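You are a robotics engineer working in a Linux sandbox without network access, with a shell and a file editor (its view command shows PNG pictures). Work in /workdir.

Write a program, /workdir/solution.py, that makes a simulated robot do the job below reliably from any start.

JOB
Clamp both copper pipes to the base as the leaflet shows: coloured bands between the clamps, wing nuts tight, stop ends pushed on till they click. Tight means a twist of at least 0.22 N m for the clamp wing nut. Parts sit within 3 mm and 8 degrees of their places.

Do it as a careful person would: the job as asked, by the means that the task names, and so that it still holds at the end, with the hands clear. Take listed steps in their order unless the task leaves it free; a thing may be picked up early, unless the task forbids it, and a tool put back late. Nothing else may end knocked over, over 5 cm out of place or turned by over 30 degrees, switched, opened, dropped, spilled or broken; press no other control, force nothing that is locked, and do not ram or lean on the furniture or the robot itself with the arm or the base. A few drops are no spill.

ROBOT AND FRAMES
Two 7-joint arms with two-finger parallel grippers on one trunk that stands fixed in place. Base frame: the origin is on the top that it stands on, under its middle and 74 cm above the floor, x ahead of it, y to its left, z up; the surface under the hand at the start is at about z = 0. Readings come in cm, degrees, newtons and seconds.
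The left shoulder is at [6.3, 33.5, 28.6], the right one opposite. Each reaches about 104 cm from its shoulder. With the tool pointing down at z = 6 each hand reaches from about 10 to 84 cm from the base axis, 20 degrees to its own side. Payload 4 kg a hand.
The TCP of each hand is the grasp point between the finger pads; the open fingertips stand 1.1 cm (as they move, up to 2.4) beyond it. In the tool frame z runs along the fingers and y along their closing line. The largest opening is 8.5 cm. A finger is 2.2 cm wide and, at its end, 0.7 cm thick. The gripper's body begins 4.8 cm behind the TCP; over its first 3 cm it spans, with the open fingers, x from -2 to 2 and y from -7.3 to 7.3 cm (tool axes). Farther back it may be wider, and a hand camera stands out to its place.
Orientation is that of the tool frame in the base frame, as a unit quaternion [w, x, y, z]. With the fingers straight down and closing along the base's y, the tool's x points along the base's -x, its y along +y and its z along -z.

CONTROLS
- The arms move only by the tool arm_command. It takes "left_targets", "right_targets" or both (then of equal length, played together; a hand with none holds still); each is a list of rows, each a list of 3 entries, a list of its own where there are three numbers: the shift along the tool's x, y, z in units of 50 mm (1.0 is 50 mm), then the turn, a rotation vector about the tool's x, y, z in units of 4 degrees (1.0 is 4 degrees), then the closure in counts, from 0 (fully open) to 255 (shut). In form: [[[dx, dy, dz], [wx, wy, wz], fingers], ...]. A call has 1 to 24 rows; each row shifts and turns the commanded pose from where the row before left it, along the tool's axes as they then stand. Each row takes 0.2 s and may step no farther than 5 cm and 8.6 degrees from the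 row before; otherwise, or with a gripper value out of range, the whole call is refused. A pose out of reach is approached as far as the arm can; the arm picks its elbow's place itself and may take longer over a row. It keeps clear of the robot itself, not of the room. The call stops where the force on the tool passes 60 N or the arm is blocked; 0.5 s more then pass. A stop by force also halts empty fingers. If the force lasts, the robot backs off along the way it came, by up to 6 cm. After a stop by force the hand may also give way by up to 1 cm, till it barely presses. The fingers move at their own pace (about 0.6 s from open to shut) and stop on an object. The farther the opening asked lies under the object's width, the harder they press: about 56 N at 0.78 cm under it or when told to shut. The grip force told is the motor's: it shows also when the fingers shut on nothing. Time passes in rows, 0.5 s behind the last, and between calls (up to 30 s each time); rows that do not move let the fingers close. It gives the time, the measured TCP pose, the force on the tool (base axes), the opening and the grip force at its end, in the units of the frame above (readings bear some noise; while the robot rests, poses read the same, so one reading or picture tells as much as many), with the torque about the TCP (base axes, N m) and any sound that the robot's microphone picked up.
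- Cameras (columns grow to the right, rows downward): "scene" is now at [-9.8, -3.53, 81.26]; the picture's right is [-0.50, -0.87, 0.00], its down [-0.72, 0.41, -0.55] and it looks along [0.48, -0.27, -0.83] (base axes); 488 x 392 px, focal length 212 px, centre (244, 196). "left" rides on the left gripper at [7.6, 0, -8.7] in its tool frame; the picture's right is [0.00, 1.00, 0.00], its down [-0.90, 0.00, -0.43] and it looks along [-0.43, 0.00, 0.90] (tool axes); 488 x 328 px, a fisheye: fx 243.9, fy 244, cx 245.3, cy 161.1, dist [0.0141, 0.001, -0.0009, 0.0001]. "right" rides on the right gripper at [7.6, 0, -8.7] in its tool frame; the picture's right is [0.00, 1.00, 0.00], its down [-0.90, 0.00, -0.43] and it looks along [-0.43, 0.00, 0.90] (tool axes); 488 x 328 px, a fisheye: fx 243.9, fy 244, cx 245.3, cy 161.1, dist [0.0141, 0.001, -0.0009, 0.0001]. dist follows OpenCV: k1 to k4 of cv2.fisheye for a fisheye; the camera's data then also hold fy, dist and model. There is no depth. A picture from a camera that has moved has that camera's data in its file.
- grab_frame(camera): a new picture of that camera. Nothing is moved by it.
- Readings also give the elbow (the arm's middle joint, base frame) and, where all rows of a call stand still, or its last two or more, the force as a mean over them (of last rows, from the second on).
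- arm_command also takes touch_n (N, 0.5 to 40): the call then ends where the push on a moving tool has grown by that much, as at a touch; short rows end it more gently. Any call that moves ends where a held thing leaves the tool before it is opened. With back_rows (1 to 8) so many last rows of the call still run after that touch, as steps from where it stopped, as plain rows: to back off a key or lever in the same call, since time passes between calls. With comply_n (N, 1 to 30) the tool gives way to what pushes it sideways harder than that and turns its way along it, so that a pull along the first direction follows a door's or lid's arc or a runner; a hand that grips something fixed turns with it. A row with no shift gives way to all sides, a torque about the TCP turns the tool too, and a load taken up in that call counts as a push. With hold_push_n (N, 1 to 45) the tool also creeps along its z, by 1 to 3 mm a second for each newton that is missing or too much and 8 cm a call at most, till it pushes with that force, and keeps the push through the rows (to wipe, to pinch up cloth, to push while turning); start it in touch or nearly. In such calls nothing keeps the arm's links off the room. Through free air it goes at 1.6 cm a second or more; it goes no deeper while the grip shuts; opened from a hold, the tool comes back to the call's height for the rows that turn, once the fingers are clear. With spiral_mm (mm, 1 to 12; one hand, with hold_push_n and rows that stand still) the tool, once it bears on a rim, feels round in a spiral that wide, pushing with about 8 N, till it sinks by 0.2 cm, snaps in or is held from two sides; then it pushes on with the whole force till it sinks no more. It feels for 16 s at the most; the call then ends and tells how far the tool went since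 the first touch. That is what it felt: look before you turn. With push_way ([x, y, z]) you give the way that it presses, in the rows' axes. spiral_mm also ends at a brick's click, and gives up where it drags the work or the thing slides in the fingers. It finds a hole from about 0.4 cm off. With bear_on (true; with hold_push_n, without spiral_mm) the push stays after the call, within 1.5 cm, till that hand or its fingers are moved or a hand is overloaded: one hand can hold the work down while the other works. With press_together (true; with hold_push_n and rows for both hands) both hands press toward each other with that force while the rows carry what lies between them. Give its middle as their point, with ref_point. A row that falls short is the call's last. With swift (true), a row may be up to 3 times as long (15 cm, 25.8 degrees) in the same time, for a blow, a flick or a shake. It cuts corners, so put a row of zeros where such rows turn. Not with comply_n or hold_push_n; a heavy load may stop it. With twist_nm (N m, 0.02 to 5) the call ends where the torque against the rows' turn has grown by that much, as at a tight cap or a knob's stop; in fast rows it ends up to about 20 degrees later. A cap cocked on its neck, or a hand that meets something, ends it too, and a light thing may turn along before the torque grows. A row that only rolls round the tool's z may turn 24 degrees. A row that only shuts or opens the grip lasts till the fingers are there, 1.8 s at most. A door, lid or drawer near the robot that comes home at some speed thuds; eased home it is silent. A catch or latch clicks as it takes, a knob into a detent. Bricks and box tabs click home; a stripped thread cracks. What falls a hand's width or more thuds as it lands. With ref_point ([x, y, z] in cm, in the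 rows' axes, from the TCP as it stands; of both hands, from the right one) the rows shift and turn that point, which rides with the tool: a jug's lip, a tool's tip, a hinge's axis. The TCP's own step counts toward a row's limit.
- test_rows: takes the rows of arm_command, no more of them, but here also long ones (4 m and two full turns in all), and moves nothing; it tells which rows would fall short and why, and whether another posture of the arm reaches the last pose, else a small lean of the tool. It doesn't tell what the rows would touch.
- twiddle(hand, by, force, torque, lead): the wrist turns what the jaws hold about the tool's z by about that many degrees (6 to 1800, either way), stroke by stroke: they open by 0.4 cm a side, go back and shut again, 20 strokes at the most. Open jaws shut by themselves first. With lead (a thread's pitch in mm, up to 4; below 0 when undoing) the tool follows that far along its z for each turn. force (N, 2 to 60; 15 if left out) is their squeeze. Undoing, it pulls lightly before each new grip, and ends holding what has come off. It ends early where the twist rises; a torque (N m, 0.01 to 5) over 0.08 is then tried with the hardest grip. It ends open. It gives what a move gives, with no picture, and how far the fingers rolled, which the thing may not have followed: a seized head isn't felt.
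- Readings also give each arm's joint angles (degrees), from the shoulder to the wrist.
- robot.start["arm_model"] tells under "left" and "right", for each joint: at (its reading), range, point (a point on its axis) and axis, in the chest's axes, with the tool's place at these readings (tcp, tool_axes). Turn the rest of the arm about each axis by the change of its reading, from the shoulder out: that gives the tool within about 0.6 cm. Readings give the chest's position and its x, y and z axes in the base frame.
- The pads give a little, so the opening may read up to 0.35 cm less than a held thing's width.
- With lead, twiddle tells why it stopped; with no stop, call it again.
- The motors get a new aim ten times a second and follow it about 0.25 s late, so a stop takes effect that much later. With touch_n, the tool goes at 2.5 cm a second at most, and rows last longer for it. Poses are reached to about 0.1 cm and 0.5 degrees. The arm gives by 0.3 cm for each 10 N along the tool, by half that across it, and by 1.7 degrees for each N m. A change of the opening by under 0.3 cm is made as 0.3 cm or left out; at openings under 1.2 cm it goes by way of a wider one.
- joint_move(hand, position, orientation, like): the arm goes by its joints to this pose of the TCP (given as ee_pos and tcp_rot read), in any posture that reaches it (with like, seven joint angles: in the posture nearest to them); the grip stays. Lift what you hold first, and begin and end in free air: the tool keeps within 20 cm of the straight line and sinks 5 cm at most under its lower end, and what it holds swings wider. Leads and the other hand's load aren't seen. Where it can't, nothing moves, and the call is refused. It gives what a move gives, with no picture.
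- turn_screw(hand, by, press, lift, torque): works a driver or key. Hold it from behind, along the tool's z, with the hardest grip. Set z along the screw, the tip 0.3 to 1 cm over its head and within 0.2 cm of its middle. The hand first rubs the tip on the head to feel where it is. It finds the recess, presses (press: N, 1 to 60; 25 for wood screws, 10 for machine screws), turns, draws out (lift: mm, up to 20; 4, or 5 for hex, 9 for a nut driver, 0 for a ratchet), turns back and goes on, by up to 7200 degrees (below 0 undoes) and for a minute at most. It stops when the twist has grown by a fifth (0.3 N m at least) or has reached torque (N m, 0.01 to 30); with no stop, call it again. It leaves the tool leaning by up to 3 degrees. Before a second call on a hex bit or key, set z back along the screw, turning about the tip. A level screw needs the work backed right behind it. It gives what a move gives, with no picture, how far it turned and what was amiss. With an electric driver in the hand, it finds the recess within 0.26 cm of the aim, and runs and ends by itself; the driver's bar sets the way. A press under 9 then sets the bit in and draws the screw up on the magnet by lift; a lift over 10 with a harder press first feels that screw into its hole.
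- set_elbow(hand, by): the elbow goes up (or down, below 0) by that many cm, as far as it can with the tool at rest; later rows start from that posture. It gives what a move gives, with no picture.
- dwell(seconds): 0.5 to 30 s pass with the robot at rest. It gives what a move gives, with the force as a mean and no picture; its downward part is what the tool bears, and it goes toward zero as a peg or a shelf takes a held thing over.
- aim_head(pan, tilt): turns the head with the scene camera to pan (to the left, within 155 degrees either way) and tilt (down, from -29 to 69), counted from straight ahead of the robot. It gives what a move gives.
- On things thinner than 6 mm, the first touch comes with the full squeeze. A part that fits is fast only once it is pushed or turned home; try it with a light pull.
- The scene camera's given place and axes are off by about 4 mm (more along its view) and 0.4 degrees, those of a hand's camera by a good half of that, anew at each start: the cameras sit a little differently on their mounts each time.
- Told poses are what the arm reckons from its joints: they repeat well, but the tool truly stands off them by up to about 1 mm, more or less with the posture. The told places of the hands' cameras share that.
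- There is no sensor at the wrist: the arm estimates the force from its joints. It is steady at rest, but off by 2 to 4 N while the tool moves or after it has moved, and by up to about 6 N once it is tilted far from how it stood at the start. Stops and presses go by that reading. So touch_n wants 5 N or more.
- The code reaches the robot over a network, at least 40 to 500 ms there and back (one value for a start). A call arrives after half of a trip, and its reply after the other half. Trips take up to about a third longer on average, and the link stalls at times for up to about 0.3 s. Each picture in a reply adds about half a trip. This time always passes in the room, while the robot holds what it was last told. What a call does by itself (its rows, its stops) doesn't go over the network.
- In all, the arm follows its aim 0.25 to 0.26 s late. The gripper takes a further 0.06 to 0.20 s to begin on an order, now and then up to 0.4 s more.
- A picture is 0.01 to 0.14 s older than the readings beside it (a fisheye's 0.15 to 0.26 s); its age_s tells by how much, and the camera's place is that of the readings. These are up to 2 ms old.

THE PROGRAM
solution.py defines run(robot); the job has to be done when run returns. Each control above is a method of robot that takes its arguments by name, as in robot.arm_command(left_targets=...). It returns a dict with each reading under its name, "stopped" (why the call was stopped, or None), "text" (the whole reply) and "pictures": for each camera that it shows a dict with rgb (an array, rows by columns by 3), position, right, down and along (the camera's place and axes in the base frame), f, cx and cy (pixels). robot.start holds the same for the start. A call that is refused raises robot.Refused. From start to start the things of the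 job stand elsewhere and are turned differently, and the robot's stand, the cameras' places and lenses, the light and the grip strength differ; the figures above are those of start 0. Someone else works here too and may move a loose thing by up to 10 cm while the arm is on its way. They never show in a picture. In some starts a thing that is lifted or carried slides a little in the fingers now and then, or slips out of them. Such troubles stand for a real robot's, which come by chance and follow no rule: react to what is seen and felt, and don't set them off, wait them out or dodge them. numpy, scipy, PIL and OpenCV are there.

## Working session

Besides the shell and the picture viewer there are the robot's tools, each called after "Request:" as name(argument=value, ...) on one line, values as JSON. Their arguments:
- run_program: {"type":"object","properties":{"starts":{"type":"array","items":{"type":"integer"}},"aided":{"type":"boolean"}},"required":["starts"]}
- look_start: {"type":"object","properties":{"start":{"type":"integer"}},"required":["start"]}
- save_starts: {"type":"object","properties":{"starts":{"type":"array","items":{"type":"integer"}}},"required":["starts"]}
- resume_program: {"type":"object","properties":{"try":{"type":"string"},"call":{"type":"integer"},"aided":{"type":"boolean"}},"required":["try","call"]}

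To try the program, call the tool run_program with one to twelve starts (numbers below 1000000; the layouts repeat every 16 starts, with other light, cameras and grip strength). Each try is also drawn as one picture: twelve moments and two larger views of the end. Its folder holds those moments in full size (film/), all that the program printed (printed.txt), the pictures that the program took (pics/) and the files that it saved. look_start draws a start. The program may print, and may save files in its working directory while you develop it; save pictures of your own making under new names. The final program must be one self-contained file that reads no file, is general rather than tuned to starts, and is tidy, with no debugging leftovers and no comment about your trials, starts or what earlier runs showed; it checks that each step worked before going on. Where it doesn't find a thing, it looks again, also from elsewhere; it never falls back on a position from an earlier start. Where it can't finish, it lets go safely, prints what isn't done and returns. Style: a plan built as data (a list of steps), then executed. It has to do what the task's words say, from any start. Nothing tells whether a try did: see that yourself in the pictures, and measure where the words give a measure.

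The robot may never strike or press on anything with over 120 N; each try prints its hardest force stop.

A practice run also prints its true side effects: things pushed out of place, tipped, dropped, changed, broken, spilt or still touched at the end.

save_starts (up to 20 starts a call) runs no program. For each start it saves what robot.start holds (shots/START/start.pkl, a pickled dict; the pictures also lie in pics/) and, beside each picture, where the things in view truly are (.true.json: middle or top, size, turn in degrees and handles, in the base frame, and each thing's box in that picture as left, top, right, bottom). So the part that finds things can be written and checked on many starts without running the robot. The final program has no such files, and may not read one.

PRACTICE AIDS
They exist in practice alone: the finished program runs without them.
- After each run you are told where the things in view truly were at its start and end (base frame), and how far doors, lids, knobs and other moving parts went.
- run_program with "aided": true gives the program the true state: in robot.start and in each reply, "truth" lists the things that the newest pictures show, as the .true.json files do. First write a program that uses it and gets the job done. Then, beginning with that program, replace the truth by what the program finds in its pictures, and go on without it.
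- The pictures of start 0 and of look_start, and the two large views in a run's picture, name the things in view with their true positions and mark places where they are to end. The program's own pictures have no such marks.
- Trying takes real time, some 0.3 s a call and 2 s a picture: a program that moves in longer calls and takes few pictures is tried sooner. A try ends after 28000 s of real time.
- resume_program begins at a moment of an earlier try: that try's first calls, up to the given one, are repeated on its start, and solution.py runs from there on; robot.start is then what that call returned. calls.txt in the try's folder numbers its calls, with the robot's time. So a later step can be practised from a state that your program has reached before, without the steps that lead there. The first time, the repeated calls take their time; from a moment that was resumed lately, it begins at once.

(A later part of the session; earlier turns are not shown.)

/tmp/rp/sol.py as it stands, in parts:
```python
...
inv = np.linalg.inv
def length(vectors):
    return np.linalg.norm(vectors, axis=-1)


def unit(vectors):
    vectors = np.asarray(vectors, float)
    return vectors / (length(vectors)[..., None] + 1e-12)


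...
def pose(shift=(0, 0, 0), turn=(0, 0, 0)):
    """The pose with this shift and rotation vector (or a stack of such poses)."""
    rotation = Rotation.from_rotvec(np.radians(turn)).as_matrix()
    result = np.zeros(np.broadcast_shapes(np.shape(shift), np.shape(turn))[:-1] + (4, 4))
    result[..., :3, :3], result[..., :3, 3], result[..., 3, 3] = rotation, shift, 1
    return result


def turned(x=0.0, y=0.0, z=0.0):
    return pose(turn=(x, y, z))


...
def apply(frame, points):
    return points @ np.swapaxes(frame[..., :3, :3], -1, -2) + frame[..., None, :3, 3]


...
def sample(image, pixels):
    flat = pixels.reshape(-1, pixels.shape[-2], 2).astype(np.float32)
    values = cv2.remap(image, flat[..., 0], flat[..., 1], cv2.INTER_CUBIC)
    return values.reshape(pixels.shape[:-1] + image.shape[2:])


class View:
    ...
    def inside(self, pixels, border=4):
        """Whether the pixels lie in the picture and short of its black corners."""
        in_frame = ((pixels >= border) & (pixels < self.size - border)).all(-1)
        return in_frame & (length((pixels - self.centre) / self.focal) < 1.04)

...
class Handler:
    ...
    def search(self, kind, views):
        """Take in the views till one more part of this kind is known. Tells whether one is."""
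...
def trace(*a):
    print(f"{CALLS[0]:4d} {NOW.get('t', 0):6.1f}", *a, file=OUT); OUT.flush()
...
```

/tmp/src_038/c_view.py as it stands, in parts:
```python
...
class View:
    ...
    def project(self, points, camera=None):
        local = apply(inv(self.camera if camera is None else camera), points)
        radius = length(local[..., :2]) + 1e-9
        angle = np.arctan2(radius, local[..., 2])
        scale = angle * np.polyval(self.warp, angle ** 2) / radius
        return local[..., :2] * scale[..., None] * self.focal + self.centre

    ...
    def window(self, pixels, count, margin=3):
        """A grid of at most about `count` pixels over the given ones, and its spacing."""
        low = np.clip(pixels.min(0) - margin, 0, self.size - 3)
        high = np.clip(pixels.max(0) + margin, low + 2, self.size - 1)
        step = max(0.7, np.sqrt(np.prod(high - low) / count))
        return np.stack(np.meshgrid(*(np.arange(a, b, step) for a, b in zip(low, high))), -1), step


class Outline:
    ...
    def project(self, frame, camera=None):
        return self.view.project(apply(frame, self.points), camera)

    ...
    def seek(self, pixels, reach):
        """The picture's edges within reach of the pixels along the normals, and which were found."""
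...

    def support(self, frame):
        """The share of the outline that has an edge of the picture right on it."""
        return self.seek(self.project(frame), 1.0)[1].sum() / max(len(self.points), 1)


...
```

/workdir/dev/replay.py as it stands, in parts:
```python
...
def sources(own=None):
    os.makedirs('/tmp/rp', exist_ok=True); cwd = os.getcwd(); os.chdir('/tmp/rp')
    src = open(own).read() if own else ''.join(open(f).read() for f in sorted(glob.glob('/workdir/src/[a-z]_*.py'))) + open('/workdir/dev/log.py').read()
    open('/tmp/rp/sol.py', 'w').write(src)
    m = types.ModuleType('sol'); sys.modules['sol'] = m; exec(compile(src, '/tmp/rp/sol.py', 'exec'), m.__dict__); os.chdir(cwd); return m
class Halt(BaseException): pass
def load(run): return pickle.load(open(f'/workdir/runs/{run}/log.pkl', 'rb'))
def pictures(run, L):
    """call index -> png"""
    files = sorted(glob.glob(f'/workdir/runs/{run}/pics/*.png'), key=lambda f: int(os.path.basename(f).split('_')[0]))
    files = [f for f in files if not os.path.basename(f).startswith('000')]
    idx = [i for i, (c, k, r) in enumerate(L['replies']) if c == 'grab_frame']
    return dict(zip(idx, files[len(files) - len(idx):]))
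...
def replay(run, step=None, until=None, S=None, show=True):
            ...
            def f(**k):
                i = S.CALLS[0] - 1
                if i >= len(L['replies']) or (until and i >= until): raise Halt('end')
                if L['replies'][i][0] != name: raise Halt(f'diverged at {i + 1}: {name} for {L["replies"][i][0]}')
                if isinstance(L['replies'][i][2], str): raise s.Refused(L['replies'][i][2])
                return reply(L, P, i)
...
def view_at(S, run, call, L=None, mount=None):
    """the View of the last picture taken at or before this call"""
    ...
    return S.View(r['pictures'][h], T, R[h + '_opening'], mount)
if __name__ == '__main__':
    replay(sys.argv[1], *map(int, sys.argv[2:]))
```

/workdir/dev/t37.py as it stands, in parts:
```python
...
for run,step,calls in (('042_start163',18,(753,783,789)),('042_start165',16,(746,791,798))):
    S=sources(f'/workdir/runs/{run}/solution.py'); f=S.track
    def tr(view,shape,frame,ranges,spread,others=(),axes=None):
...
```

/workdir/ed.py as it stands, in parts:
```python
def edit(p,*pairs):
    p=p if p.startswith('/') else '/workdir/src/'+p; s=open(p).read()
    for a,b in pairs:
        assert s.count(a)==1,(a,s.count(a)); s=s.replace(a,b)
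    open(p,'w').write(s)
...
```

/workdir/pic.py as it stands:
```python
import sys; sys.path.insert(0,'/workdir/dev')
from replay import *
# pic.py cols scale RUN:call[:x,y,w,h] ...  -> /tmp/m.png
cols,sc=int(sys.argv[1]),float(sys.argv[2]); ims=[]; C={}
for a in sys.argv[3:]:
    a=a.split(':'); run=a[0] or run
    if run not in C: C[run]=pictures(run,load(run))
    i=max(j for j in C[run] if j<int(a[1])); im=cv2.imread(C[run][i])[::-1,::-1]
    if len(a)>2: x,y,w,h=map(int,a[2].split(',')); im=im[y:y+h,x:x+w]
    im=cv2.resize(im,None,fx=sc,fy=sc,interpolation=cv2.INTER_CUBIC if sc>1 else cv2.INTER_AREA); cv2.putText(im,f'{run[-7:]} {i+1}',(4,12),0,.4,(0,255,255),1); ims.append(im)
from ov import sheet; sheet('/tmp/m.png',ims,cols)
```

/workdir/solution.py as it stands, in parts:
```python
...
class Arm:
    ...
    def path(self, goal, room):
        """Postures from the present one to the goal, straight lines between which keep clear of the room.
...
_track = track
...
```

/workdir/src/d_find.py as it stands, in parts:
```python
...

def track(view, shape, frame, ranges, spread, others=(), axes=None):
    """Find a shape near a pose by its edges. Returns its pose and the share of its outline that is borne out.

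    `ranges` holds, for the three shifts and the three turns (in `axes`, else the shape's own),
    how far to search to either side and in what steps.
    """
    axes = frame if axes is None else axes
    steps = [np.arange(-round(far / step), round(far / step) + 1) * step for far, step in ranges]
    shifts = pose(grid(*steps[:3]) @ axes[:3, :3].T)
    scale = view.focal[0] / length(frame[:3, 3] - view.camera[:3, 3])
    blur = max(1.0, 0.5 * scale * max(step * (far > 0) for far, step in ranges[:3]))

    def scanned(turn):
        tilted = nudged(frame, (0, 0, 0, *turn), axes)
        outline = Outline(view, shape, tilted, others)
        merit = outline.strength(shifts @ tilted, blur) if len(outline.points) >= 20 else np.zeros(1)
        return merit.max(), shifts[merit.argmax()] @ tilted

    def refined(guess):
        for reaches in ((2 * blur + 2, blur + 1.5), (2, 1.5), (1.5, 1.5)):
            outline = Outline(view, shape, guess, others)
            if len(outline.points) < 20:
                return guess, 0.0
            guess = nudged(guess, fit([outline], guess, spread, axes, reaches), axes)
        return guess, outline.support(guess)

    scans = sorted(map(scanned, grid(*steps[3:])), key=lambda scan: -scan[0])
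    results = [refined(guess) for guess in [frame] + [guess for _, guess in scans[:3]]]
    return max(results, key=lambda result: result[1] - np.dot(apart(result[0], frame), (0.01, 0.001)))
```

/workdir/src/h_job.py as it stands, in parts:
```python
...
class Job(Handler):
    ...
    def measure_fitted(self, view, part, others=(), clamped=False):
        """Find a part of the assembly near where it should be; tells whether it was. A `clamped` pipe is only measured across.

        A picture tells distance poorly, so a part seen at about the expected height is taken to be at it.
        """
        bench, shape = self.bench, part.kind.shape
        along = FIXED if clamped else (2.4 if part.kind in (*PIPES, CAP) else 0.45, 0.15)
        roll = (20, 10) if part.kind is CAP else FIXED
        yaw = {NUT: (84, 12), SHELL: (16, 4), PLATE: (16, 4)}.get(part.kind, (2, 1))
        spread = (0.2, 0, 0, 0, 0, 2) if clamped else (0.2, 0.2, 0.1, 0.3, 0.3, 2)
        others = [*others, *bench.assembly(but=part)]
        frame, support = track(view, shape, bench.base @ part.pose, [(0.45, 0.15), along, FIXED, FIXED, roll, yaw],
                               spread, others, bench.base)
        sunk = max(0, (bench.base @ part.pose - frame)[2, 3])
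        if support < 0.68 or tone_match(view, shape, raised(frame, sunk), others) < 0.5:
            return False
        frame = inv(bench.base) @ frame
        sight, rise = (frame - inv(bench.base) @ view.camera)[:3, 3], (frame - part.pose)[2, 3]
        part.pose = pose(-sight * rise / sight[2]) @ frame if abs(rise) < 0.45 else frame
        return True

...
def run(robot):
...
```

View /tmp/m.png

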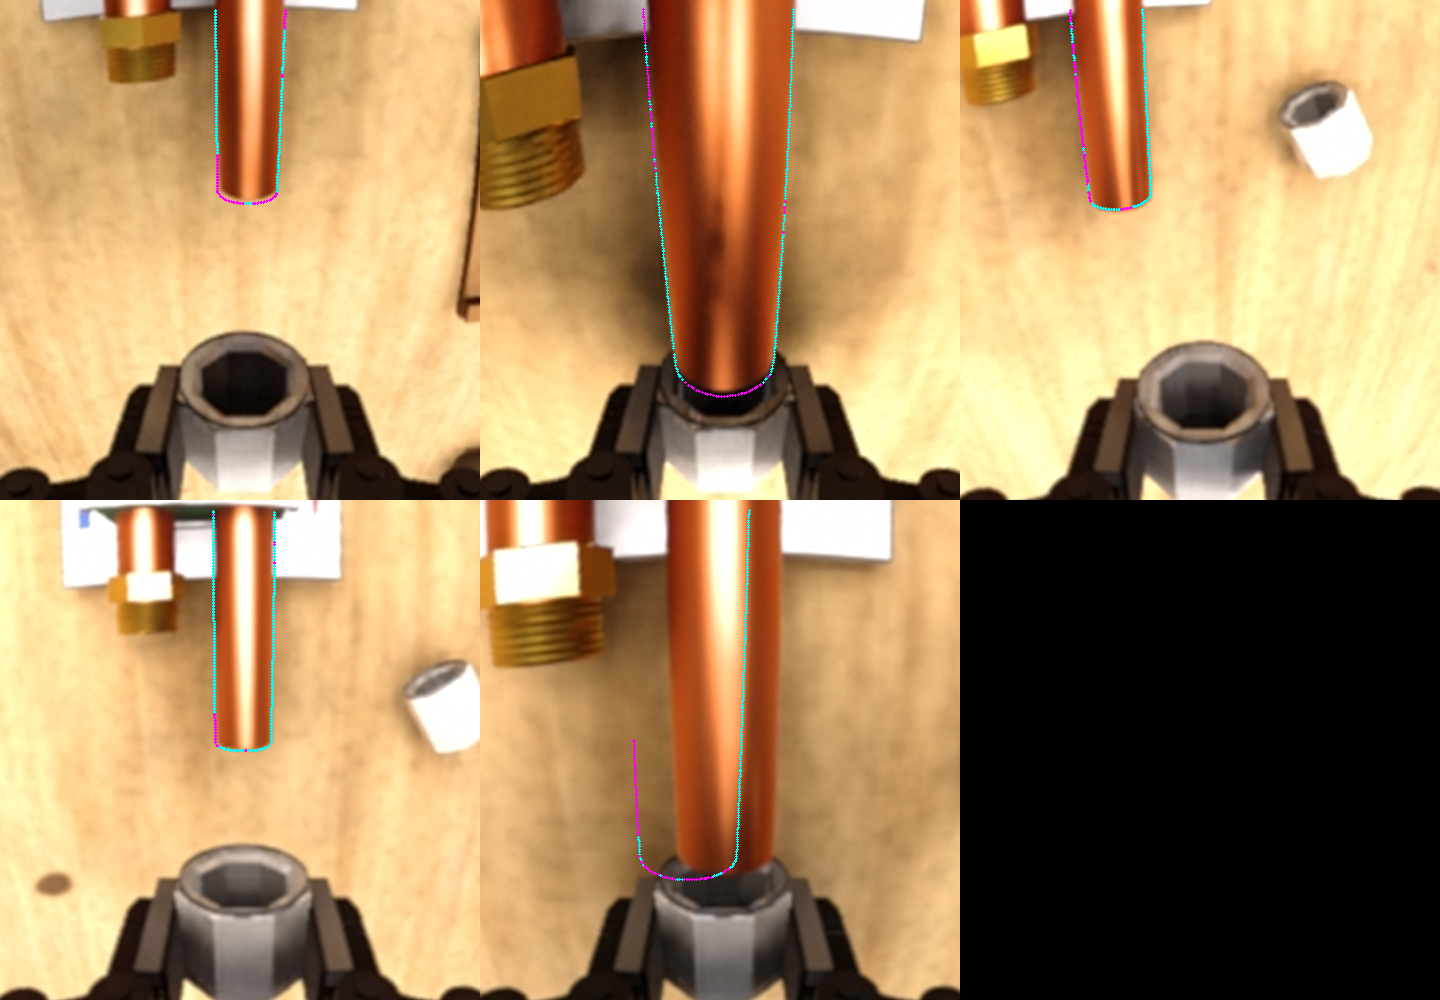

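```bash
cd /workdir; cat > e1.py <<'E'
from ed import *
edit('c_view.py',
('''        """A grid of at most about `count` pixels over the given ones, and its spacing."""
''','''        """A grid of at most about `count` pixels over the given ones and the edges that bulge between them, and its spacing."""
        margin += 0.05 * np.ptp(np.clip(pixels, 0, self.size), axis=0)[::-1]
'''),
('''    def support(self, frame):
        """The share of the outline that has an edge of the picture right on it."""
        return self.seek(self.project(frame), 1.0)[1].sum()''','''    def support(self, frame, slack=1.0):
        """The share of the outline that has an edge of the picture within `slack` pixels."""
        return self.seek(self.project(frame), slack)[1].sum()'''))
edit('d_find.py',("others=(), axes=None):","others=(), axes=None, slack=1.0):"),("return guess, outline.support(guess)","return guess, outline.support(guess, slack)"))
edit('h_job.py',("spread, others, bench.base)","spread, others, bench.base, 2.0 if clamped else 1.0)"))
E
python3 e1.py; cat > dev/t38.py <<'E'
import sys,io,contextlib; sys.path.insert(0,'/workdir/dev')
from replay import *
from multiprocessing import Pool
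def one(run):
    N=sources(); S=sources(f'/workdir/runs/{run}/solution.py'); f=S.track; out=[]
    def tr(view,shape,frame,ranges,spread,others=(),axes=None):
        r=f(view,shape,frame,ranges,spread,others,axes)
        if spread==(0.2,0,0,0,0,2):
            view.__class__=N.View; n=N._track(view,shape,frame,ranges,spread,others,axes,2.0); view.__class__=S.View
            e=lambda T:(T@(16.5,0,0,1))[0]
            out.append(f'{r[1]:.2f}>{n[1]:.2f} {e(r[0])-e(frame):+.2f}/{e(n[0])-e(frame):+.2f}')
        return r
    S.track=tr
    with contextlib.redirect_stdout(io.StringIO()): replay(run,16,None,S,show=False)
    return run[-3:]+' '+' | '.join(out)
if __name__=='__main__':
    for l in Pool(4).imap(one,[f'042_start{i}' for i in range(155,167)]): print(l)
E
nproc; OMP_NUM_THREADS=1 python3 dev/t38.py
```

```text
2
155 0.97>1.00 -0.00/+0.00 | 0.93>0.96 -0.04/-0.04 | 0.97>1.00 -0.21/-0.20 | 0.92>1.00 -0.02/-0.02
156 0.93>0.99 -0.13/-0.13 | 0.97>1.00 -0.08/-0.08 | 0.92>1.00 -0.04/-0.04 | 0.97>1.00 +0.01/+0.01
157 0.95>1.00 +0.19/+0.19 | 0.94>0.97 +0.06/+0.06 | 0.84>1.00 -0.51/-0.51 | 0.74>0.94 +0.07/+0.07
158 0.78>1.00 +0.23/+0.23 | 0.90>1.00 +0.06/+0.06 | 0.74>0.98 -0.21/-0.21 | 0.77>0.91 -0.03/-0.03
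159 0.93>1.00 +0.08/+0.08 | 0.96>1.00 -0.00/-0.00 | 0.98>1.00 -0.14/-0.14 | 0.89>1.00 -0.05/-0.05
160 0.90>0.97 +0.35/+0.35 | 0.83>0.96 +0.03/+0.02 | 1.00>1.00 -0.06/-0.06 | 0.80>0.95 +0.17/+0.17
161 1.00>1.00 +0.37/+0.37 | 0.98>1.00 +0.02/+0.02 | 0.87>0.93 -0.21/-0.21 | 0.86>0.93 +0.06/+0.06
162 0.82>1.00 -0.20/-0.20 | 0.90>0.99 +0.01/+0.01 | 0.76>0.97 +0.13/+0.13 | 0.84>0.98 +0.00/-0.02
163 0.96>1.00 -0.02/-0.01 | 0.94>1.00 -0.03/-0.03 | 0.65>0.85 +0.08/+0.08 | 0.70>0.95 +0.15/+0.17 | 0.71>0.88 +0.01/+0.01
164 0.76>1.00 +0.17/+0.17 | 0.93>1.00 -0.06/-0.06 | 0.71>0.95 -0.10/-0.10 | 0.98>1.00 +0.09/+0.09
165 0.61>1.00 +0.23/+0.14 | 0.92>1.00 -0.00/+0.00 | 0.69>0.89 +0.83/-0.02 | 0.78>0.92 -0.86/-0.85 | 0.69>0.98 -0.00/+0.01 | 0.91>1.00 -0.24/-0.30 | 0.80>0.96 -0.03/-0.03
166 0.89>0.98 -0.12/-0.12 | 0.87>0.90 -0.02/-0.01 | 0.89>0.97 -0.03/-0.02 | 0.98>1.00 +0.02/+0.02
```

```bash
cd /workdir; python3 - <<'E'
import re,glob,collections,numpy as np
D=collections.defaultdict(list)
for f in glob.glob('runs/04[12]_*/trace.txt'):
    step=''
    for l in open(f):
        m=re.search(r'STEP \d+ (.*?)( on stud.*| cpu.*)',l)
        if m: step=m.group(1).replace('red ','').replace('blue ','')
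        m=re.match(r'\s*(\d+).*measure_(held|base|fitted \w+) .* s([\d.]+)',l)
        if m: D[step,m.group(2)].append((float(m.group(3)),f.split('/')[1][2:].replace('_start','/')+':'+m.group(1)))
for k,v in sorted(D.items()):
    v.sort(reverse='False' in k[1]); print(k,len(v),np.median([x for x,_ in v]),v[:3])
E
```

```text
('centre the bands between the clamps', 'base') 29 0.99 [(0.94, '2/163:245'), (0.96, '2/158:227'), (0.96, '2/163:262')]
('centre the bands between the clamps', 'fitted True') 58 0.97 [(0.86, '2/165:267'), (0.87, '2/165:267'), (0.87, '2/165:281')]
('find the base and the parts', 'base') 48 0.99 [(0.93, '2/165:71'), (0.98, '2/156:72'), (0.98, '2/158:58')]
('lay the pipe in the shells', 'base') 159 0.97 [(0.88, '2/165:212'), (0.89, '2/165:218'), (0.92, '1/2:314')]
('lay the pipe in the shells', 'fitted True') 62 0.98 [(0.89, '1/2:336'), (0.9, '1/7:287'), (0.91, '1/2:324')]
('lay the pipe in the shells', 'held') 97 0.95 [(0.84, '1/1:166'), (0.84, '1/2:305'), (0.85, '1/2:314')]
('push a stop end onto the pipe', 'base') 12 0.99 [(0.84, '1/7:819'), (0.92, '2/165:763'), (0.96, '1/7:823')]
('push a stop end onto the pipe', 'fitted False') 15 0.56 [(0.69, '1/1:741'), (0.65, '2/163:733'), (0.64, '2/163:753')]
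('push a stop end onto the pipe', 'fitted True') 82 0.89 [(0.69, '2/165:798'), (0.69, '2/165:812'), (0.7, '2/163:783')]
('push a stop end onto the pipe', 'held') 94 0.87 [(0.63, '1/7:859'), (0.64, '1/2:973'), (0.67, '2/165:798')]
('put a cover plate', 'base') 139 0.98 [(0.9, '2/162:359'), (0.91, '2/162:368'), (0.93, '2/162:378')]
('put a cover plate', 'fitted True') 46 0.95 [(0.78, '1/2:534'), (0.78, '2/162:478'), (0.81, '1/5:594')]
('put a cover plate', 'held') 103 0.98 [(0.85, '1/2:517'), (0.88, '2/162:391'), (0.91, '2/162:440')]
('put a lower shell', 'base') 144 0.99 [(0.94, '2/158:130'), (0.96, '2/158:119'), (0.96, '2/158:95')]
('put a lower shell', 'fitted True') 48 0.99 [(0.87, '2/158:130'), (0.87, '2/162:144'), (0.87, '2/164:107')]
('put a lower shell', 'held') 107 0.92 [(0.8, '2/165:131'), (0.81, '1/2:217'), (0.81, '1/3:153')]
('put an upper shell', 'base') 144 0.99 [(0.85, '1/4:360'), (0.86, '1/4:354'), (0.86, '1/4:367')]
('put an upper shell', 'fitted True') 48 0.96 [(0.88, '2/158:274'), (0.92, '1/3:445'), (0.92, '1/7:350')]
('put an upper shell', 'held') 107 0.97 [(0.77, '2/165:294'), (0.8, '2/165:303'), (0.85, '1/7:301')]
('see the stop end home on the pipe', 'base') 50 0.97 [(0.82, '2/157:842'), (0.86, '2/157:785'), (0.87, '2/157:750')]
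('see the stop end home on the pipe', 'fitted True') 50 0.845 [(0.71, '2/165:838'), (0.75, '1/4:767'), (0.75, '2/158:720')]
('start a wing nut', 'base') 100 0.98 [(0.85, '2/157:561'), (0.86, '2/157:552'), (0.86, '2/165:610')]
('start a wing nut', 'held') 165 0.89 [(0.72, '1/3:540'), (0.75, '2/160:393'), (0.77, '1/7:553')]
('tighten the wing nut', 'base') 88 0.99 [(0.85, '2/157:693'), (0.92, '1/4:642'), (0.92, '2/162:551')]
('tighten the wing nut', 'fitted True') 44 0.925 [(0.73, '2/163:659'), (0.74, '1/3:643'), (0.78, '2/157:693')]
```

```bash
cd /workdir; python3 pic.py 2 2 042_start157:494:60,0,300,300 042_start157:499:188,0,300,328
```

```text
(no output)
```

View /workdir/v/a.png

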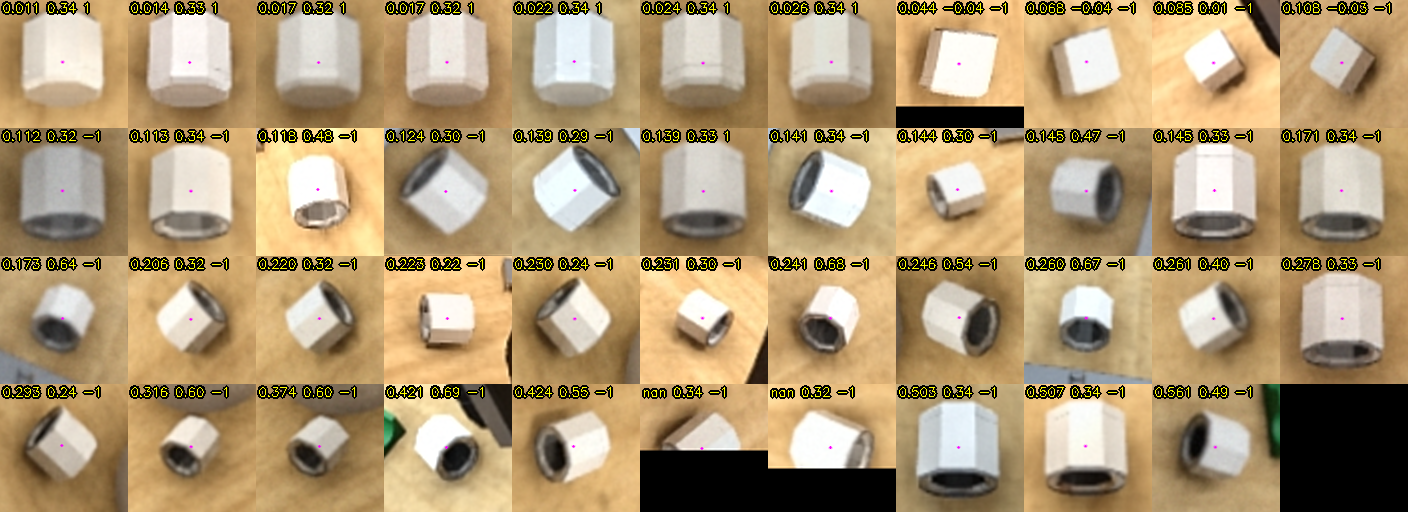

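```bash
cd /workdir; cat > dev/t39.py <<'E'
import sys; sys.path.insert(0,'/workdir/dev')
from replay import *
S=sources(); run='042_start157'; L=load(run); P=pictures(run,L)
# leaflet plane
F=S.pose((62.7,25.6,13.3),S.Z*6)@S.turned(y=35)
u,w=np.meshgrid(np.linspace(24,-24,1200),np.linspace(17,-17,850)); pts=S.apply(F,np.stack([0*u,u,w],-1).reshape(-1,3))
best=np.zeros(len(pts)); out=np.zeros((len(pts),3),np.uint8)
for i in P:
    v=view_at(S,run,i+1,L); d=pts-v.camera[:3,3]
    if S.apply(S.inv(F),v.camera[None,:3,3])[0,0]>-8: continue
    px=v.project(pts); ok=v.inside(px)&(px[:,1]<185)
    q=ok*(S.unit(d)@F[:3,0])/S.length(d)**2
    if (q>best).mean()<.03: continue
    im=S.sample(v.rgb,px.reshape(850,1200,2)).reshape(-1,3).clip(0,255); m=q>best; out[m]=im[m]; best[m]=q[m]
cv2.imwrite('/tmp/m.png',out.reshape(850,1200,3)[...,::-1])
E
python3 dev/t39.py; ls /tmp/*leaf* dev/*leaf* 2>/dev/null
```

```text
(no output)
```

View /tmp/m.png

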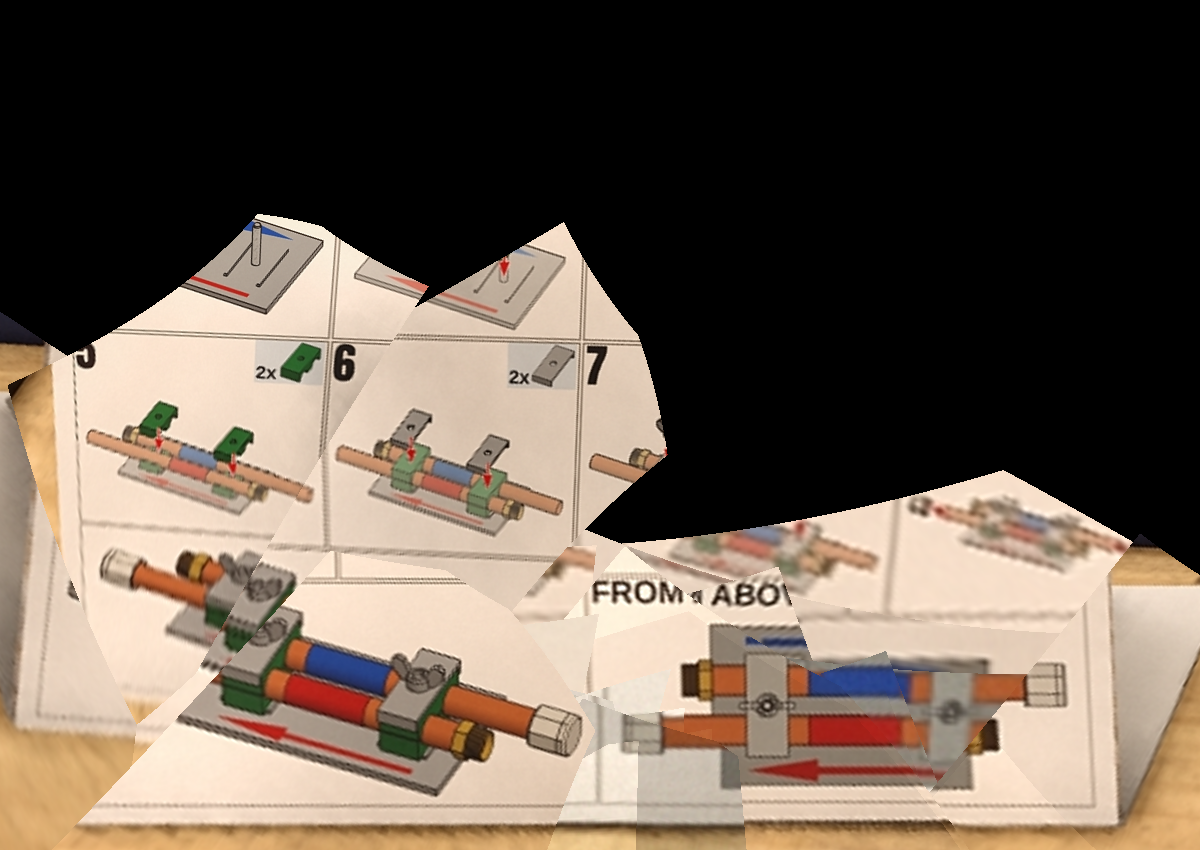

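```bash
cd /workdir; cat src/h_job.py
```

```text
# ---------------------------------------------------------------- the job

NUT_START, NUT_HOME, NUT_GRIP_Z, PITCH = 5.5, 4.7, 5.15, 0.125
TIGHT = 0.55
CAP_HOME, CAP_DEPTH = 15.7, 2.2
PIPE_GAPE = 2.8


@dataclass(eq=False)
class Step:
    """A step of the plan. A part goes to one of `places` from the offset `entry`, both in the base's frame.

    `arm`, `grasp` and `place` tell how the part was last brought there.
    """
    text: str
    action: object
    kind: Kind = None
    places: list = ()
    entry: np.ndarray = None
    roll: float = 0.0
    mishaps: int = 0
    arm: Arm = None
    grasp: Grasp = None
    place: np.ndarray = None

    @property
    def gape(self):
        """The opening with which the fingers leave the part."""
        return PIPE_GAPE if self.kind in PIPES else min(8.5, self.grasp.width + 1.3)

    def way(self, tool, at, base):
        """The tool's poses high over the entry, at the entry and at the place."""
        shift = pose(base[:3, :3] @ self.entry)
        return [overhead(shift @ tool, self.kind, shift @ at), shift @ tool, tool]

    def sits(self, part):
        """Whether a part, as measured, is at the step's place. A stud holds it there; a pipe is centred later."""
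        allowed = (0.4, 1.5 if self.kind in PIPES else 0.45, 0.01)
        angle = min(apart(part.pose @ symmetry, self.places[0])[1] for symmetry in self.kind.symmetries)
        return (np.abs(part.centre - self.places[0][:3, 3]) < allowed).all() and angle < 6

    def penalty(self, arm, tools, base):
        """The camera should be on the base's side, and the fingers level.

        A stop end goes on from the arm's own side, as the other arm has to brace.
        """
        inward = base[:3, :3] @ unit(-self.places[0][:3, 3] * Y)
        if self.kind is CAP and inward[1] * arm.side > 0:
            return np.inf
        return 25 * (1 - tools[:, :3, 0] @ inward) + 200 * np.abs(tools[:, 2, 1])


class Job(Handler):
    """The actions of the plan's steps."""

    def prepare(self, step):
        self.look_around()

    def clear_site(self, step):
        """Move loose parts out from where the pipes and the hands have to go."""
        for _ in range(8):
            self.find_missing()
            in_the_way = [part for part in self.bench.loose if part.score > SURE and self.bench.within(part.corners, SITE).any()]
            if not in_the_way:
                return
            move = self.take(in_the_way[0])
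            self.set_down(move.arm, [move.end], [move.rest])
        raise Mishap('parts keep lying in the way')

    def fetch(self, step):
        """Take a part so that it can be fitted, if need be by way of the table."""
        part = self.choose(step)
        for _ in range(5):
            move = self.take(part, step)
            if move.rest is None:
                step.arm, step.grasp, step.place = move.arm, move.grasp, inv(self.bench.base) @ move.end
                return
            self.measure_held(move.arm, move.arm.look())
            part = self.set_down(move.arm, [move.end], [move.rest])
        raise Mishap(f'the {step.kind.name} cannot be brought to lie as needed')

    def fitted_at(self, kind, place):
        return min((part for part in self.bench.fitted if part.kind is kind), key=lambda part: length(part.centre - place[:3, 3]))

    def pipe_of(self, step):
        return self.fitted_at(RED_PIPE if step.places[0][0, 3] < 0 else BLUE_PIPE, step.places[0])

    def measure_fitted(self, view, part, others=(), clamped=False):
        """Find a part of the assembly near where it should be; tells whether it was. A `clamped` pipe is only measured across.

        A picture tells distance poorly, so a part seen at about the expected height is taken to be at it.
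        """
        bench, shape = self.bench, part.kind.shape
        along = FIXED if clamped else (2.4 if part.kind in (*PIPES, CAP) else 0.45, 0.15)
        roll = (20, 10) if part.kind is CAP else FIXED
        yaw = {NUT: (84, 12), SHELL: (16, 4), PLATE: (16, 4)}.get(part.kind, (2, 1))
        spread = (0.2, 0, 0, 0, 0, 2) if clamped else (0.2, 0.2, 0.1, 0.3, 0.3, 2)
        others = [*others, *bench.assembly(but=part)]
        frame, support = track(view, shape, bench.base @ part.pose, [(0.45, 0.15), along, FIXED, FIXED, roll, yaw],
                               spread, others, bench.base, 2.0 if clamped else 1.0)
        sunk = max(0, (bench.base @ part.pose - frame)[2, 3])
        if support < 0.68 or tone_match(view, shape, raised(frame, sunk), others) < 0.5:
            return False
        frame = inv(bench.base) @ frame
        sight, rise = (frame - inv(bench.base) @ view.camera)[:3, 3], (frame - part.pose)[2, 3]
        part.pose = pose(-sight * rise / sight[2]) @ frame if abs(rise) < 0.45 else frame
        return True

    def views_of_assembly(self, part, at_hand):
        """Views of a part's place, each with the base measured in it; with `at_hand` first from a hand that is there."""
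        bench = self.bench
        at = (bench.base @ part.pose)[:3, 3]
        near = [arm.look() for arm in self.arms if at_hand and length(arm.tool[:3, 3] - at) < 14]
        for view in itertools.chain(near, self.views_of((at + bench.base[:3, 3]) / 2, 16)):
            try:
                bench.measure_base(view, [(part.kind.shape, bench.base @ part.pose)])
            except Mishap:
                continue
            yield view

    def is_there(self, part):
        return any(self.measure_fitted(view, part) for view in self.views_of_assembly(part, part.kind is not CAP))

    def landed(self, step):
        """The step's part, if a mishap has left it at or near its place."""
        part = Part(step.kind, step.places[0])
        if step.arm and self.is_there(part):
            self.missing = [other for other in self.missing if not self.bench.within(other.centre[None], SITE).all()]
            return part
        return None

    def aim(self, step):
        """Look at the held part and its place. Returns the way by which it gets there.

        At a pipe's end the base is out of sight, so the clamped pipe tells where it is.
        """
        bench, arm, view = self.bench, step.arm, step.arm.look()
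        self.measure_held(arm, view)
        held = [(arm.held.kind.shape, view.tool @ arm.held.pose)]
        if step.kind is CAP:
            pipe, clamped = self.pipe_of(step), step.places[0] @ pose(X * -CAP_HOME)
            bench.base, pipe.pose = levelled(bench.base), clamped
            if not self.measure_fitted(view, pipe, held, clamped=True):
                raise Mishap("the pipe's end is not seen where it was")
            bench.base, pipe.pose = bench.base @ pipe.pose @ inv(clamped), clamped
        else:
            bench.measure_base(view, held)
        at = bench.base @ step.place
        return step.way(at @ inv(arm.held.pose), at, bench.base)

    def bring_over(self, step):
        at = self.bench.base @ step.place
        self.go(step.arm, [step.way(at @ inv(step.arm.held.pose), at, self.bench.base)], roll=step.roll)

    def line_up(self, step):
        """Bring the held part to the entry of its place. Returns the tool's poses there and at the place."""
        arm = step.arm
        self.bring_over(step)
        over, entry, tool = self.aim(step)
        arm.move(over)
        if arm.touch(entry, 12, pace=0.5):
            raise Mishap(f'something is in the way of the {step.kind.name}')
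        for _ in range(3):
            arm.settle(entry)
            _, entry, tool = self.aim(step)
            if np.less(apart(arm.tool, entry), (0.3, 4)).all():
                break
        arm.settle(entry)
        return entry, tool

    def feel_in(self, step, short=0.25, force=7):
        """Push the held part gently toward its place, till it is within `short` of it."""
        arm = step.arm
        for _ in range(4):
            entry, tool = self.line_up(step)
            way = unit(tool[:3, 3] - entry[:3, 3])
            arm.touch(pose(0.6 * way) @ tool, force)
            if (tool - arm.tool)[:3, 3] @ way > short:
                arm.play([(0 * X, 0 * X)], hold_push_n=10, spiral_mm=3, push_way=(way @ tool[:3, :3]).tolist())
            if (tool - arm.tool)[:3, 3] @ way < short + 0.15:
                return
            arm.move(pose(way * ((entry - arm.tool)[:3, 3] @ way)) @ arm.tool)
        raise Mishap(f'the {step.kind.name} does not go to its place')

    def reseat(self, step, part):
        """Take hold again of a part that sits badly and fit it anew."""
        arm, symmetries = step.arm, np.array(part.kind.symmetries)
        frames = self.bench.base @ part.pose @ symmetries
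        self.park(self.other(arm))
        arm.grip(step.gape)
        best = self.go(arm, [[raised(tool, 8), tool] for tool in frames @ step.grasp.tool])
        self.grab(arm, part, frames[best], step.grasp)
        step.place = step.places[0] @ symmetries[best]
        self.lift(arm)
        self.feel_in(step)

    def put_on(self, step):
        """Fit a shell, plate or pipe, and see that it sits right."""
        part = self.landed(step)
        for attempt in itertools.count():
            if part and step.sits(part):
                self.bench.fitted.append(part)
                return
            if attempt == 4:
                raise Mishap(f'the {step.kind.name} does not stay at its place')
            if part:
                self.reseat(step, part)
            else:
                self.fetch(step)
                self.feel_in(step)
            self.let_go(step.arm, step.gape)
            part = Part(step.kind, step.places[0])
            if not self.is_there(part):
                self.missing.append(Part(step.kind, self.bench.base @ step.places[0]))
                raise Mishap(f'the {step.kind.name} is not seen at its place')

    def centre_pipes(self, step):
        """Slide the pipes along their grooves till the bands lie midway between the clamps, as seen from the side."""
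        bench = self.bench
        pipes = [part for part in bench.fitted if part.kind in PIPES]
        for attempt in range(7):
            if not any(all([self.measure_fitted(view, pipe) for pipe in pipes]) for view in self.views_of_assembly(pipes[0], False)):
                raise Mishap('the pipes are not seen in their shells')
            pipe = max(pipes, key=lambda pipe: abs(pipe.centre[1]))
            if abs(pipe.centre[1]) < max(0.08, 0.035 * attempt):
                return
            frame, holds = bench.base @ pipe.pose, pipe.kind.grasps
            ways = [[raised(frame @ hold.tool, 8), frame @ hold.tool] for hold in holds]
            arm = self.handiest(ways)
            arm.grip(PIPE_GAPE)
            best = self.go(arm, ways, bias=[hold.penalty for hold in holds])
            try:
                self.grab(arm, pipe, frame, holds[best])
                arm.settle(pose(bench.base[:3, 1] * -pipe.centre[1]) @ arm.tool)
            finally:
                self.let_go(arm, PIPE_GAPE)
            pipe.pose[1, 3] = 0
        raise Mishap('the bands do not stay midway between the clamps')

    # ---- wing nuts

    def start_nut(self, step):
        """Set a nut on its stud and turn it till the thread holds it against a light pull."""
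        if nut := self.landed(step):
            self.bench.fitted.append(nut)
            return
        self.fetch(step)
        arm = step.arm
        for _ in range(4):
            self.feel_in(step, 0.35, force=6)
            arm.play([(0.15 * Z, 0 * X)])
            arm.roll(step.roll, 12, PITCH * step.roll / 360)
            seated = arm.tool
            if arm.touch(raised(seated, 1.5), 7, pace=0.1):
                arm.move(seated, pace=0.15)
                self.bench.fitted.append(Part(NUT, inv(self.bench.base) @ seated @ arm.held.pose))
                self.let_go(arm, step.gape)
                return
            self.lift(arm)
        raise Mishap('the wing nut does not catch its thread')

    def tighten(self, step):
        """Turn a nut down by half turns, the fingers beside its wings, till it is tight."""
        bench, nut = self.bench, self.fitted_at(NUT, step.places[0])

        def tools():
            wings = turn_of(bench.base @ nut.pose)[2]
            hub = bench.base @ pose((*step.places[0][:2, 3], NUT_GRIP_Z + tip_reach(0)))
            return [pose(hub[:3, 3], Z * (wings + side)) @ DOWN for side in (90, -90)]

        ways = [[raised(tool, 7), tool] for tool in tools()]
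        arm = self.handiest(ways)
        arm.grip(5.2)
        side = self.go(arm, ways)
        bench.measure_base(arm.look())
        arm.settle(raised(tools()[side], 2))
        if arm.touch(tools()[side], 10):
            raise Mishap('the fingers met something on their way to the wing nut')
        arm.settle(tools()[side])
        level, elbow = tools()[side][2, 3], arm.read('elbow')[2]
        for _ in range(22):
            before, free = arm.tool, arm.twist
            arm.grip(0)
            if arm.opening < 1.2:
                bench.fitted.remove(nut)
                raise Setback('the wing nut is not on its stud')
            across = arm.opening > 2.2
            stroke = np.clip(90 - arm.chain.spin * arm.joints[6], 10, 220)
            stopped = not across and arm.roll(stroke, 7.5, 0.1, twist_nm=0.45).get('stopped')
            drawn = stopped and self.draw_up(arm, free)
            nut.pose = nut.pose @ turned(z=-turn_of(inv(before) @ arm.tool)[2])
            borne = arm.twist
            arm.grip(5.2)
            if drawn and borne - arm.twist > 0.7 * TIGHT:
                nut.pose[2, 3] = NUT_HOME
                self.let_go(arm, 5.2)
                if not self.is_there(nut) or nut.centre[2] > NUT_HOME + 0.5:
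                    raise Mishap('the wing nut is not seen down on its plate')
                return
            arm.roll(-90 if across else -180, 12, arm.tool[2, 3] - level)
            arm.lift_elbow(elbow)
        raise Mishap('the wing nut does not get tight')

    def draw_up(self, arm, free):
        """Turn on in small steps till the twist has grown well past what is asked for. Tells whether it did."""
        for _ in range(14):
            arm.roll(5, 2.5)
            if arm.twist - free > TIGHT:
                return True
        return False

    # ---- stop ends

    def touch_end(self, arm, ends, way, costs=0.0):
        """Bring the fingertips against a face along `way`, at the easiest of the tool poses `ends`."""
        back = pose(-0.9 * way)
        arm.grip(0.6)
        tool = ends[self.go(arm, [[raised(back @ tool, 8), tool] for tool in ends], bias=costs)]
        if arm.touch(back @ tool, 10) or not arm.touch(inv(back) @ tool, 6, pace=0.15):
            raise Mishap("the fingers do not meet the pipe's end where they should")

    def leave_end(self, arm, way):
        arm.move(pose(-1.5 * way) @ arm.tool, pace=0.5)
        arm.move(raised(arm.tool, 8))

    @contextlib.contextmanager
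    def braced(self, pipe, helper):
        """The helper's fingertips stand against the pipe's brass end meanwhile, or the base would slide away."""
        frame = self.bench.base @ pipe.pose
        end = frame @ pose((-BRASS_END - 1.1, 0, -1.1))
        stances = grid((0, 12, -12), (0, -12, -25), (0, 180))
        ends = [end @ turned(x=tilt) @ turned(y=lean) @ DOWN @ turned(z=half_turn) @ pose(Z * -tip_reach(0))
                for tilt, lean, half_turn in stances]
        self.touch_end(helper, ends, frame[:3, 0], np.abs(stances) @ (3, 2.5, 0))
        try:
            yield
        finally:
            self.leave_end(helper, frame[:3, 0])

    def shove(self, arm, way, limit):
        """Push along `way` till a click is heard or the force reaches the limit; then ease off."""
        start, sent = arm.tool, 0.0
        rest, step = arm.read('wrist_force'), 0.2 * way @ start[:3, :3]
        while sent < 8 and not self.clicked() and (rest - arm.read('wrist_force')) @ way < limit:
            arm.play([(step, 0 * X)] * 2 + [(0 * X, 0 * X)] * 2)
            sent += 0.4
        slack = sent - (arm.tool - start)[:3, 3] @ way
        arm.play([(step * -slack, 0 * X)] * 5)

    def clicked(self):
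        return 'snap' in self.link.heard or 'click' in self.link.heard

    def push_on(self, step):
        """Set a stop end on its pipe and push it on as far as an upright hand can."""
        if self.landed(step):
            return
        pipe = self.pipe_of(step)
        self.fetch(step)
        self.bring_over(step)
        self.link.heard = ''
        with self.braced(pipe, self.other(step.arm)):
            self.feel_in(step, CAP_DEPTH - 0.3, force=8)
            try:
                self.shove(step.arm, -(self.bench.base @ pipe.pose)[:3, 0], 30)
            finally:
                self.let_go(step.arm, step.gape)

    def press_home(self, step):
        """See that a stop end is home on its pipe; one that has not clicked is pressed on with the fingertips."""
        bench, pipe = self.bench, self.pipe_of(step)
        for pressed in range(3):
            cap = Part(CAP, pipe.pose @ pose(X * CAP_HOME))
            if not self.is_there(cap):
                self.missing.append(Part(CAP, bench.base @ cap.pose))
                raise Setback('the stop end is not on its pipe')
            short = (inv(pipe.pose) @ cap.pose)[0, 3] - CAP_HOME
            if short < (0.6 if self.clicked() else 0.25 if pressed else -np.inf):
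                bench.fitted.append(cap)
                return
            face = raised(levelled(bench.base @ pipe.pose), PIPE_Z) @ pose(X * (CAP_HOME + short + CAP_SHAPE.high[0]))
            arm, way = max(self.arms, key=lambda arm: arm.side * face[1, 0]), -face[:3, 0]
            self.park(arm)
            with self.braced(pipe, self.other(arm)):
                stances = grid((0, 15, -15, 30, -30), (45, 35, 25))
                ends = [face @ turned(x=tilt) @ turned(y=lean) @ DOWN @ pose((-1.1, 0, -tip_reach(0))) for tilt, lean in stances]
                self.touch_end(arm, ends, way, np.abs(stances) @ (1.5, -3))
                self.shove(arm, way, 48)
                self.leave_end(arm, way)
        raise Mishap('the stop end does not click')

    def stand_clear(self, step):
        for arm in self.arms:
            self.park(arm)


def make_plan():
    """The leaflet's steps, in their order."""
    def on_studs(text, action, kind, height, turns, half_height, roll=0.0):
        entry = Z * (STUD_TOP + 0.6 + half_height - height)
        return [Step(f'{text} on stud {number}', action, kind, [pose((0, y, height)) @ turn for turn in turns], entry, roll)
                for number, y in ((1, -STUD_Y), (2, STUD_Y))]

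    across = turned(z=90)
    pipes = [(RED_PIPE, pose((-GROOVE_X, 0, PIPE_Z), Z * 90)), (BLUE_PIPE, pose((GROOVE_X, 0, PIPE_Z), Z * -90))]
    nuts = on_studs('start a wing nut', Job.start_nut, NUT, NUT_START, [turned(z=45 * i) for i in range(4)], 0, 240)
    nut_steps = [step for number, nut in enumerate(nuts, 1)
                 for step in (nut, Step(f'tighten the wing nut on stud {number}', Job.tighten, NUT, nut.places))]
    on_pipe = pose(X * CAP_HOME, np.outer((0, 18, -18), X))
    cap_steps = [Step(f'{text} the {kind.name}', action, CAP, place @ on_pipe, place[:3, 0] * (CAP_DEPTH + 0.7))
                 for kind, place in pipes
                 for text, action in (('push a stop end onto', Job.push_on), ('see the stop end home on', Job.press_home))]
    return [
        Step('find the base and the parts', Job.prepare),
        *on_studs('put a lower shell', Job.put_on, SHELL, 1.7, [across], 0.9),
        Step('clear the way for the pipes', Job.clear_site),
        *[Step(f'lay the {kind.name} in the shells', Job.put_on, kind, [place], 2 * Z) for kind, place in pipes],
        Step('centre the bands between the clamps', Job.centre_pipes),
        *on_studs('put an upper shell', Job.put_on, SHELL, 3.55, [across @ DOWN], 0.9),
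        *on_studs('put a cover plate', Job.put_on, PLATE, 4.25, [across], 0.5),
        *nut_steps,
        Step('clear the way for the stop ends', Job.clear_site),
        *cap_steps,
        Step('take the hands away', Job.stand_clear),
    ]


def run(robot):
    job, plan, number = Job(robot), make_plan(), 0
    while number < len(plan):
        step = plan[number]
        try:
            step.action(job, step)
            number += 1
        except Mishap as mishap:
            print(f'{step.text}: {mishap}')
            job.recover()
            step.mishaps += 1
            number -= isinstance(mishap, Setback)
            if step.mishaps == 8:
                print('Not done:', '; '.join(step.text for step in plan[number:-1]) or step.text)
                with contextlib.suppress(Mishap):
                    job.stand_clear(step)
                return
    print('Done.')
```

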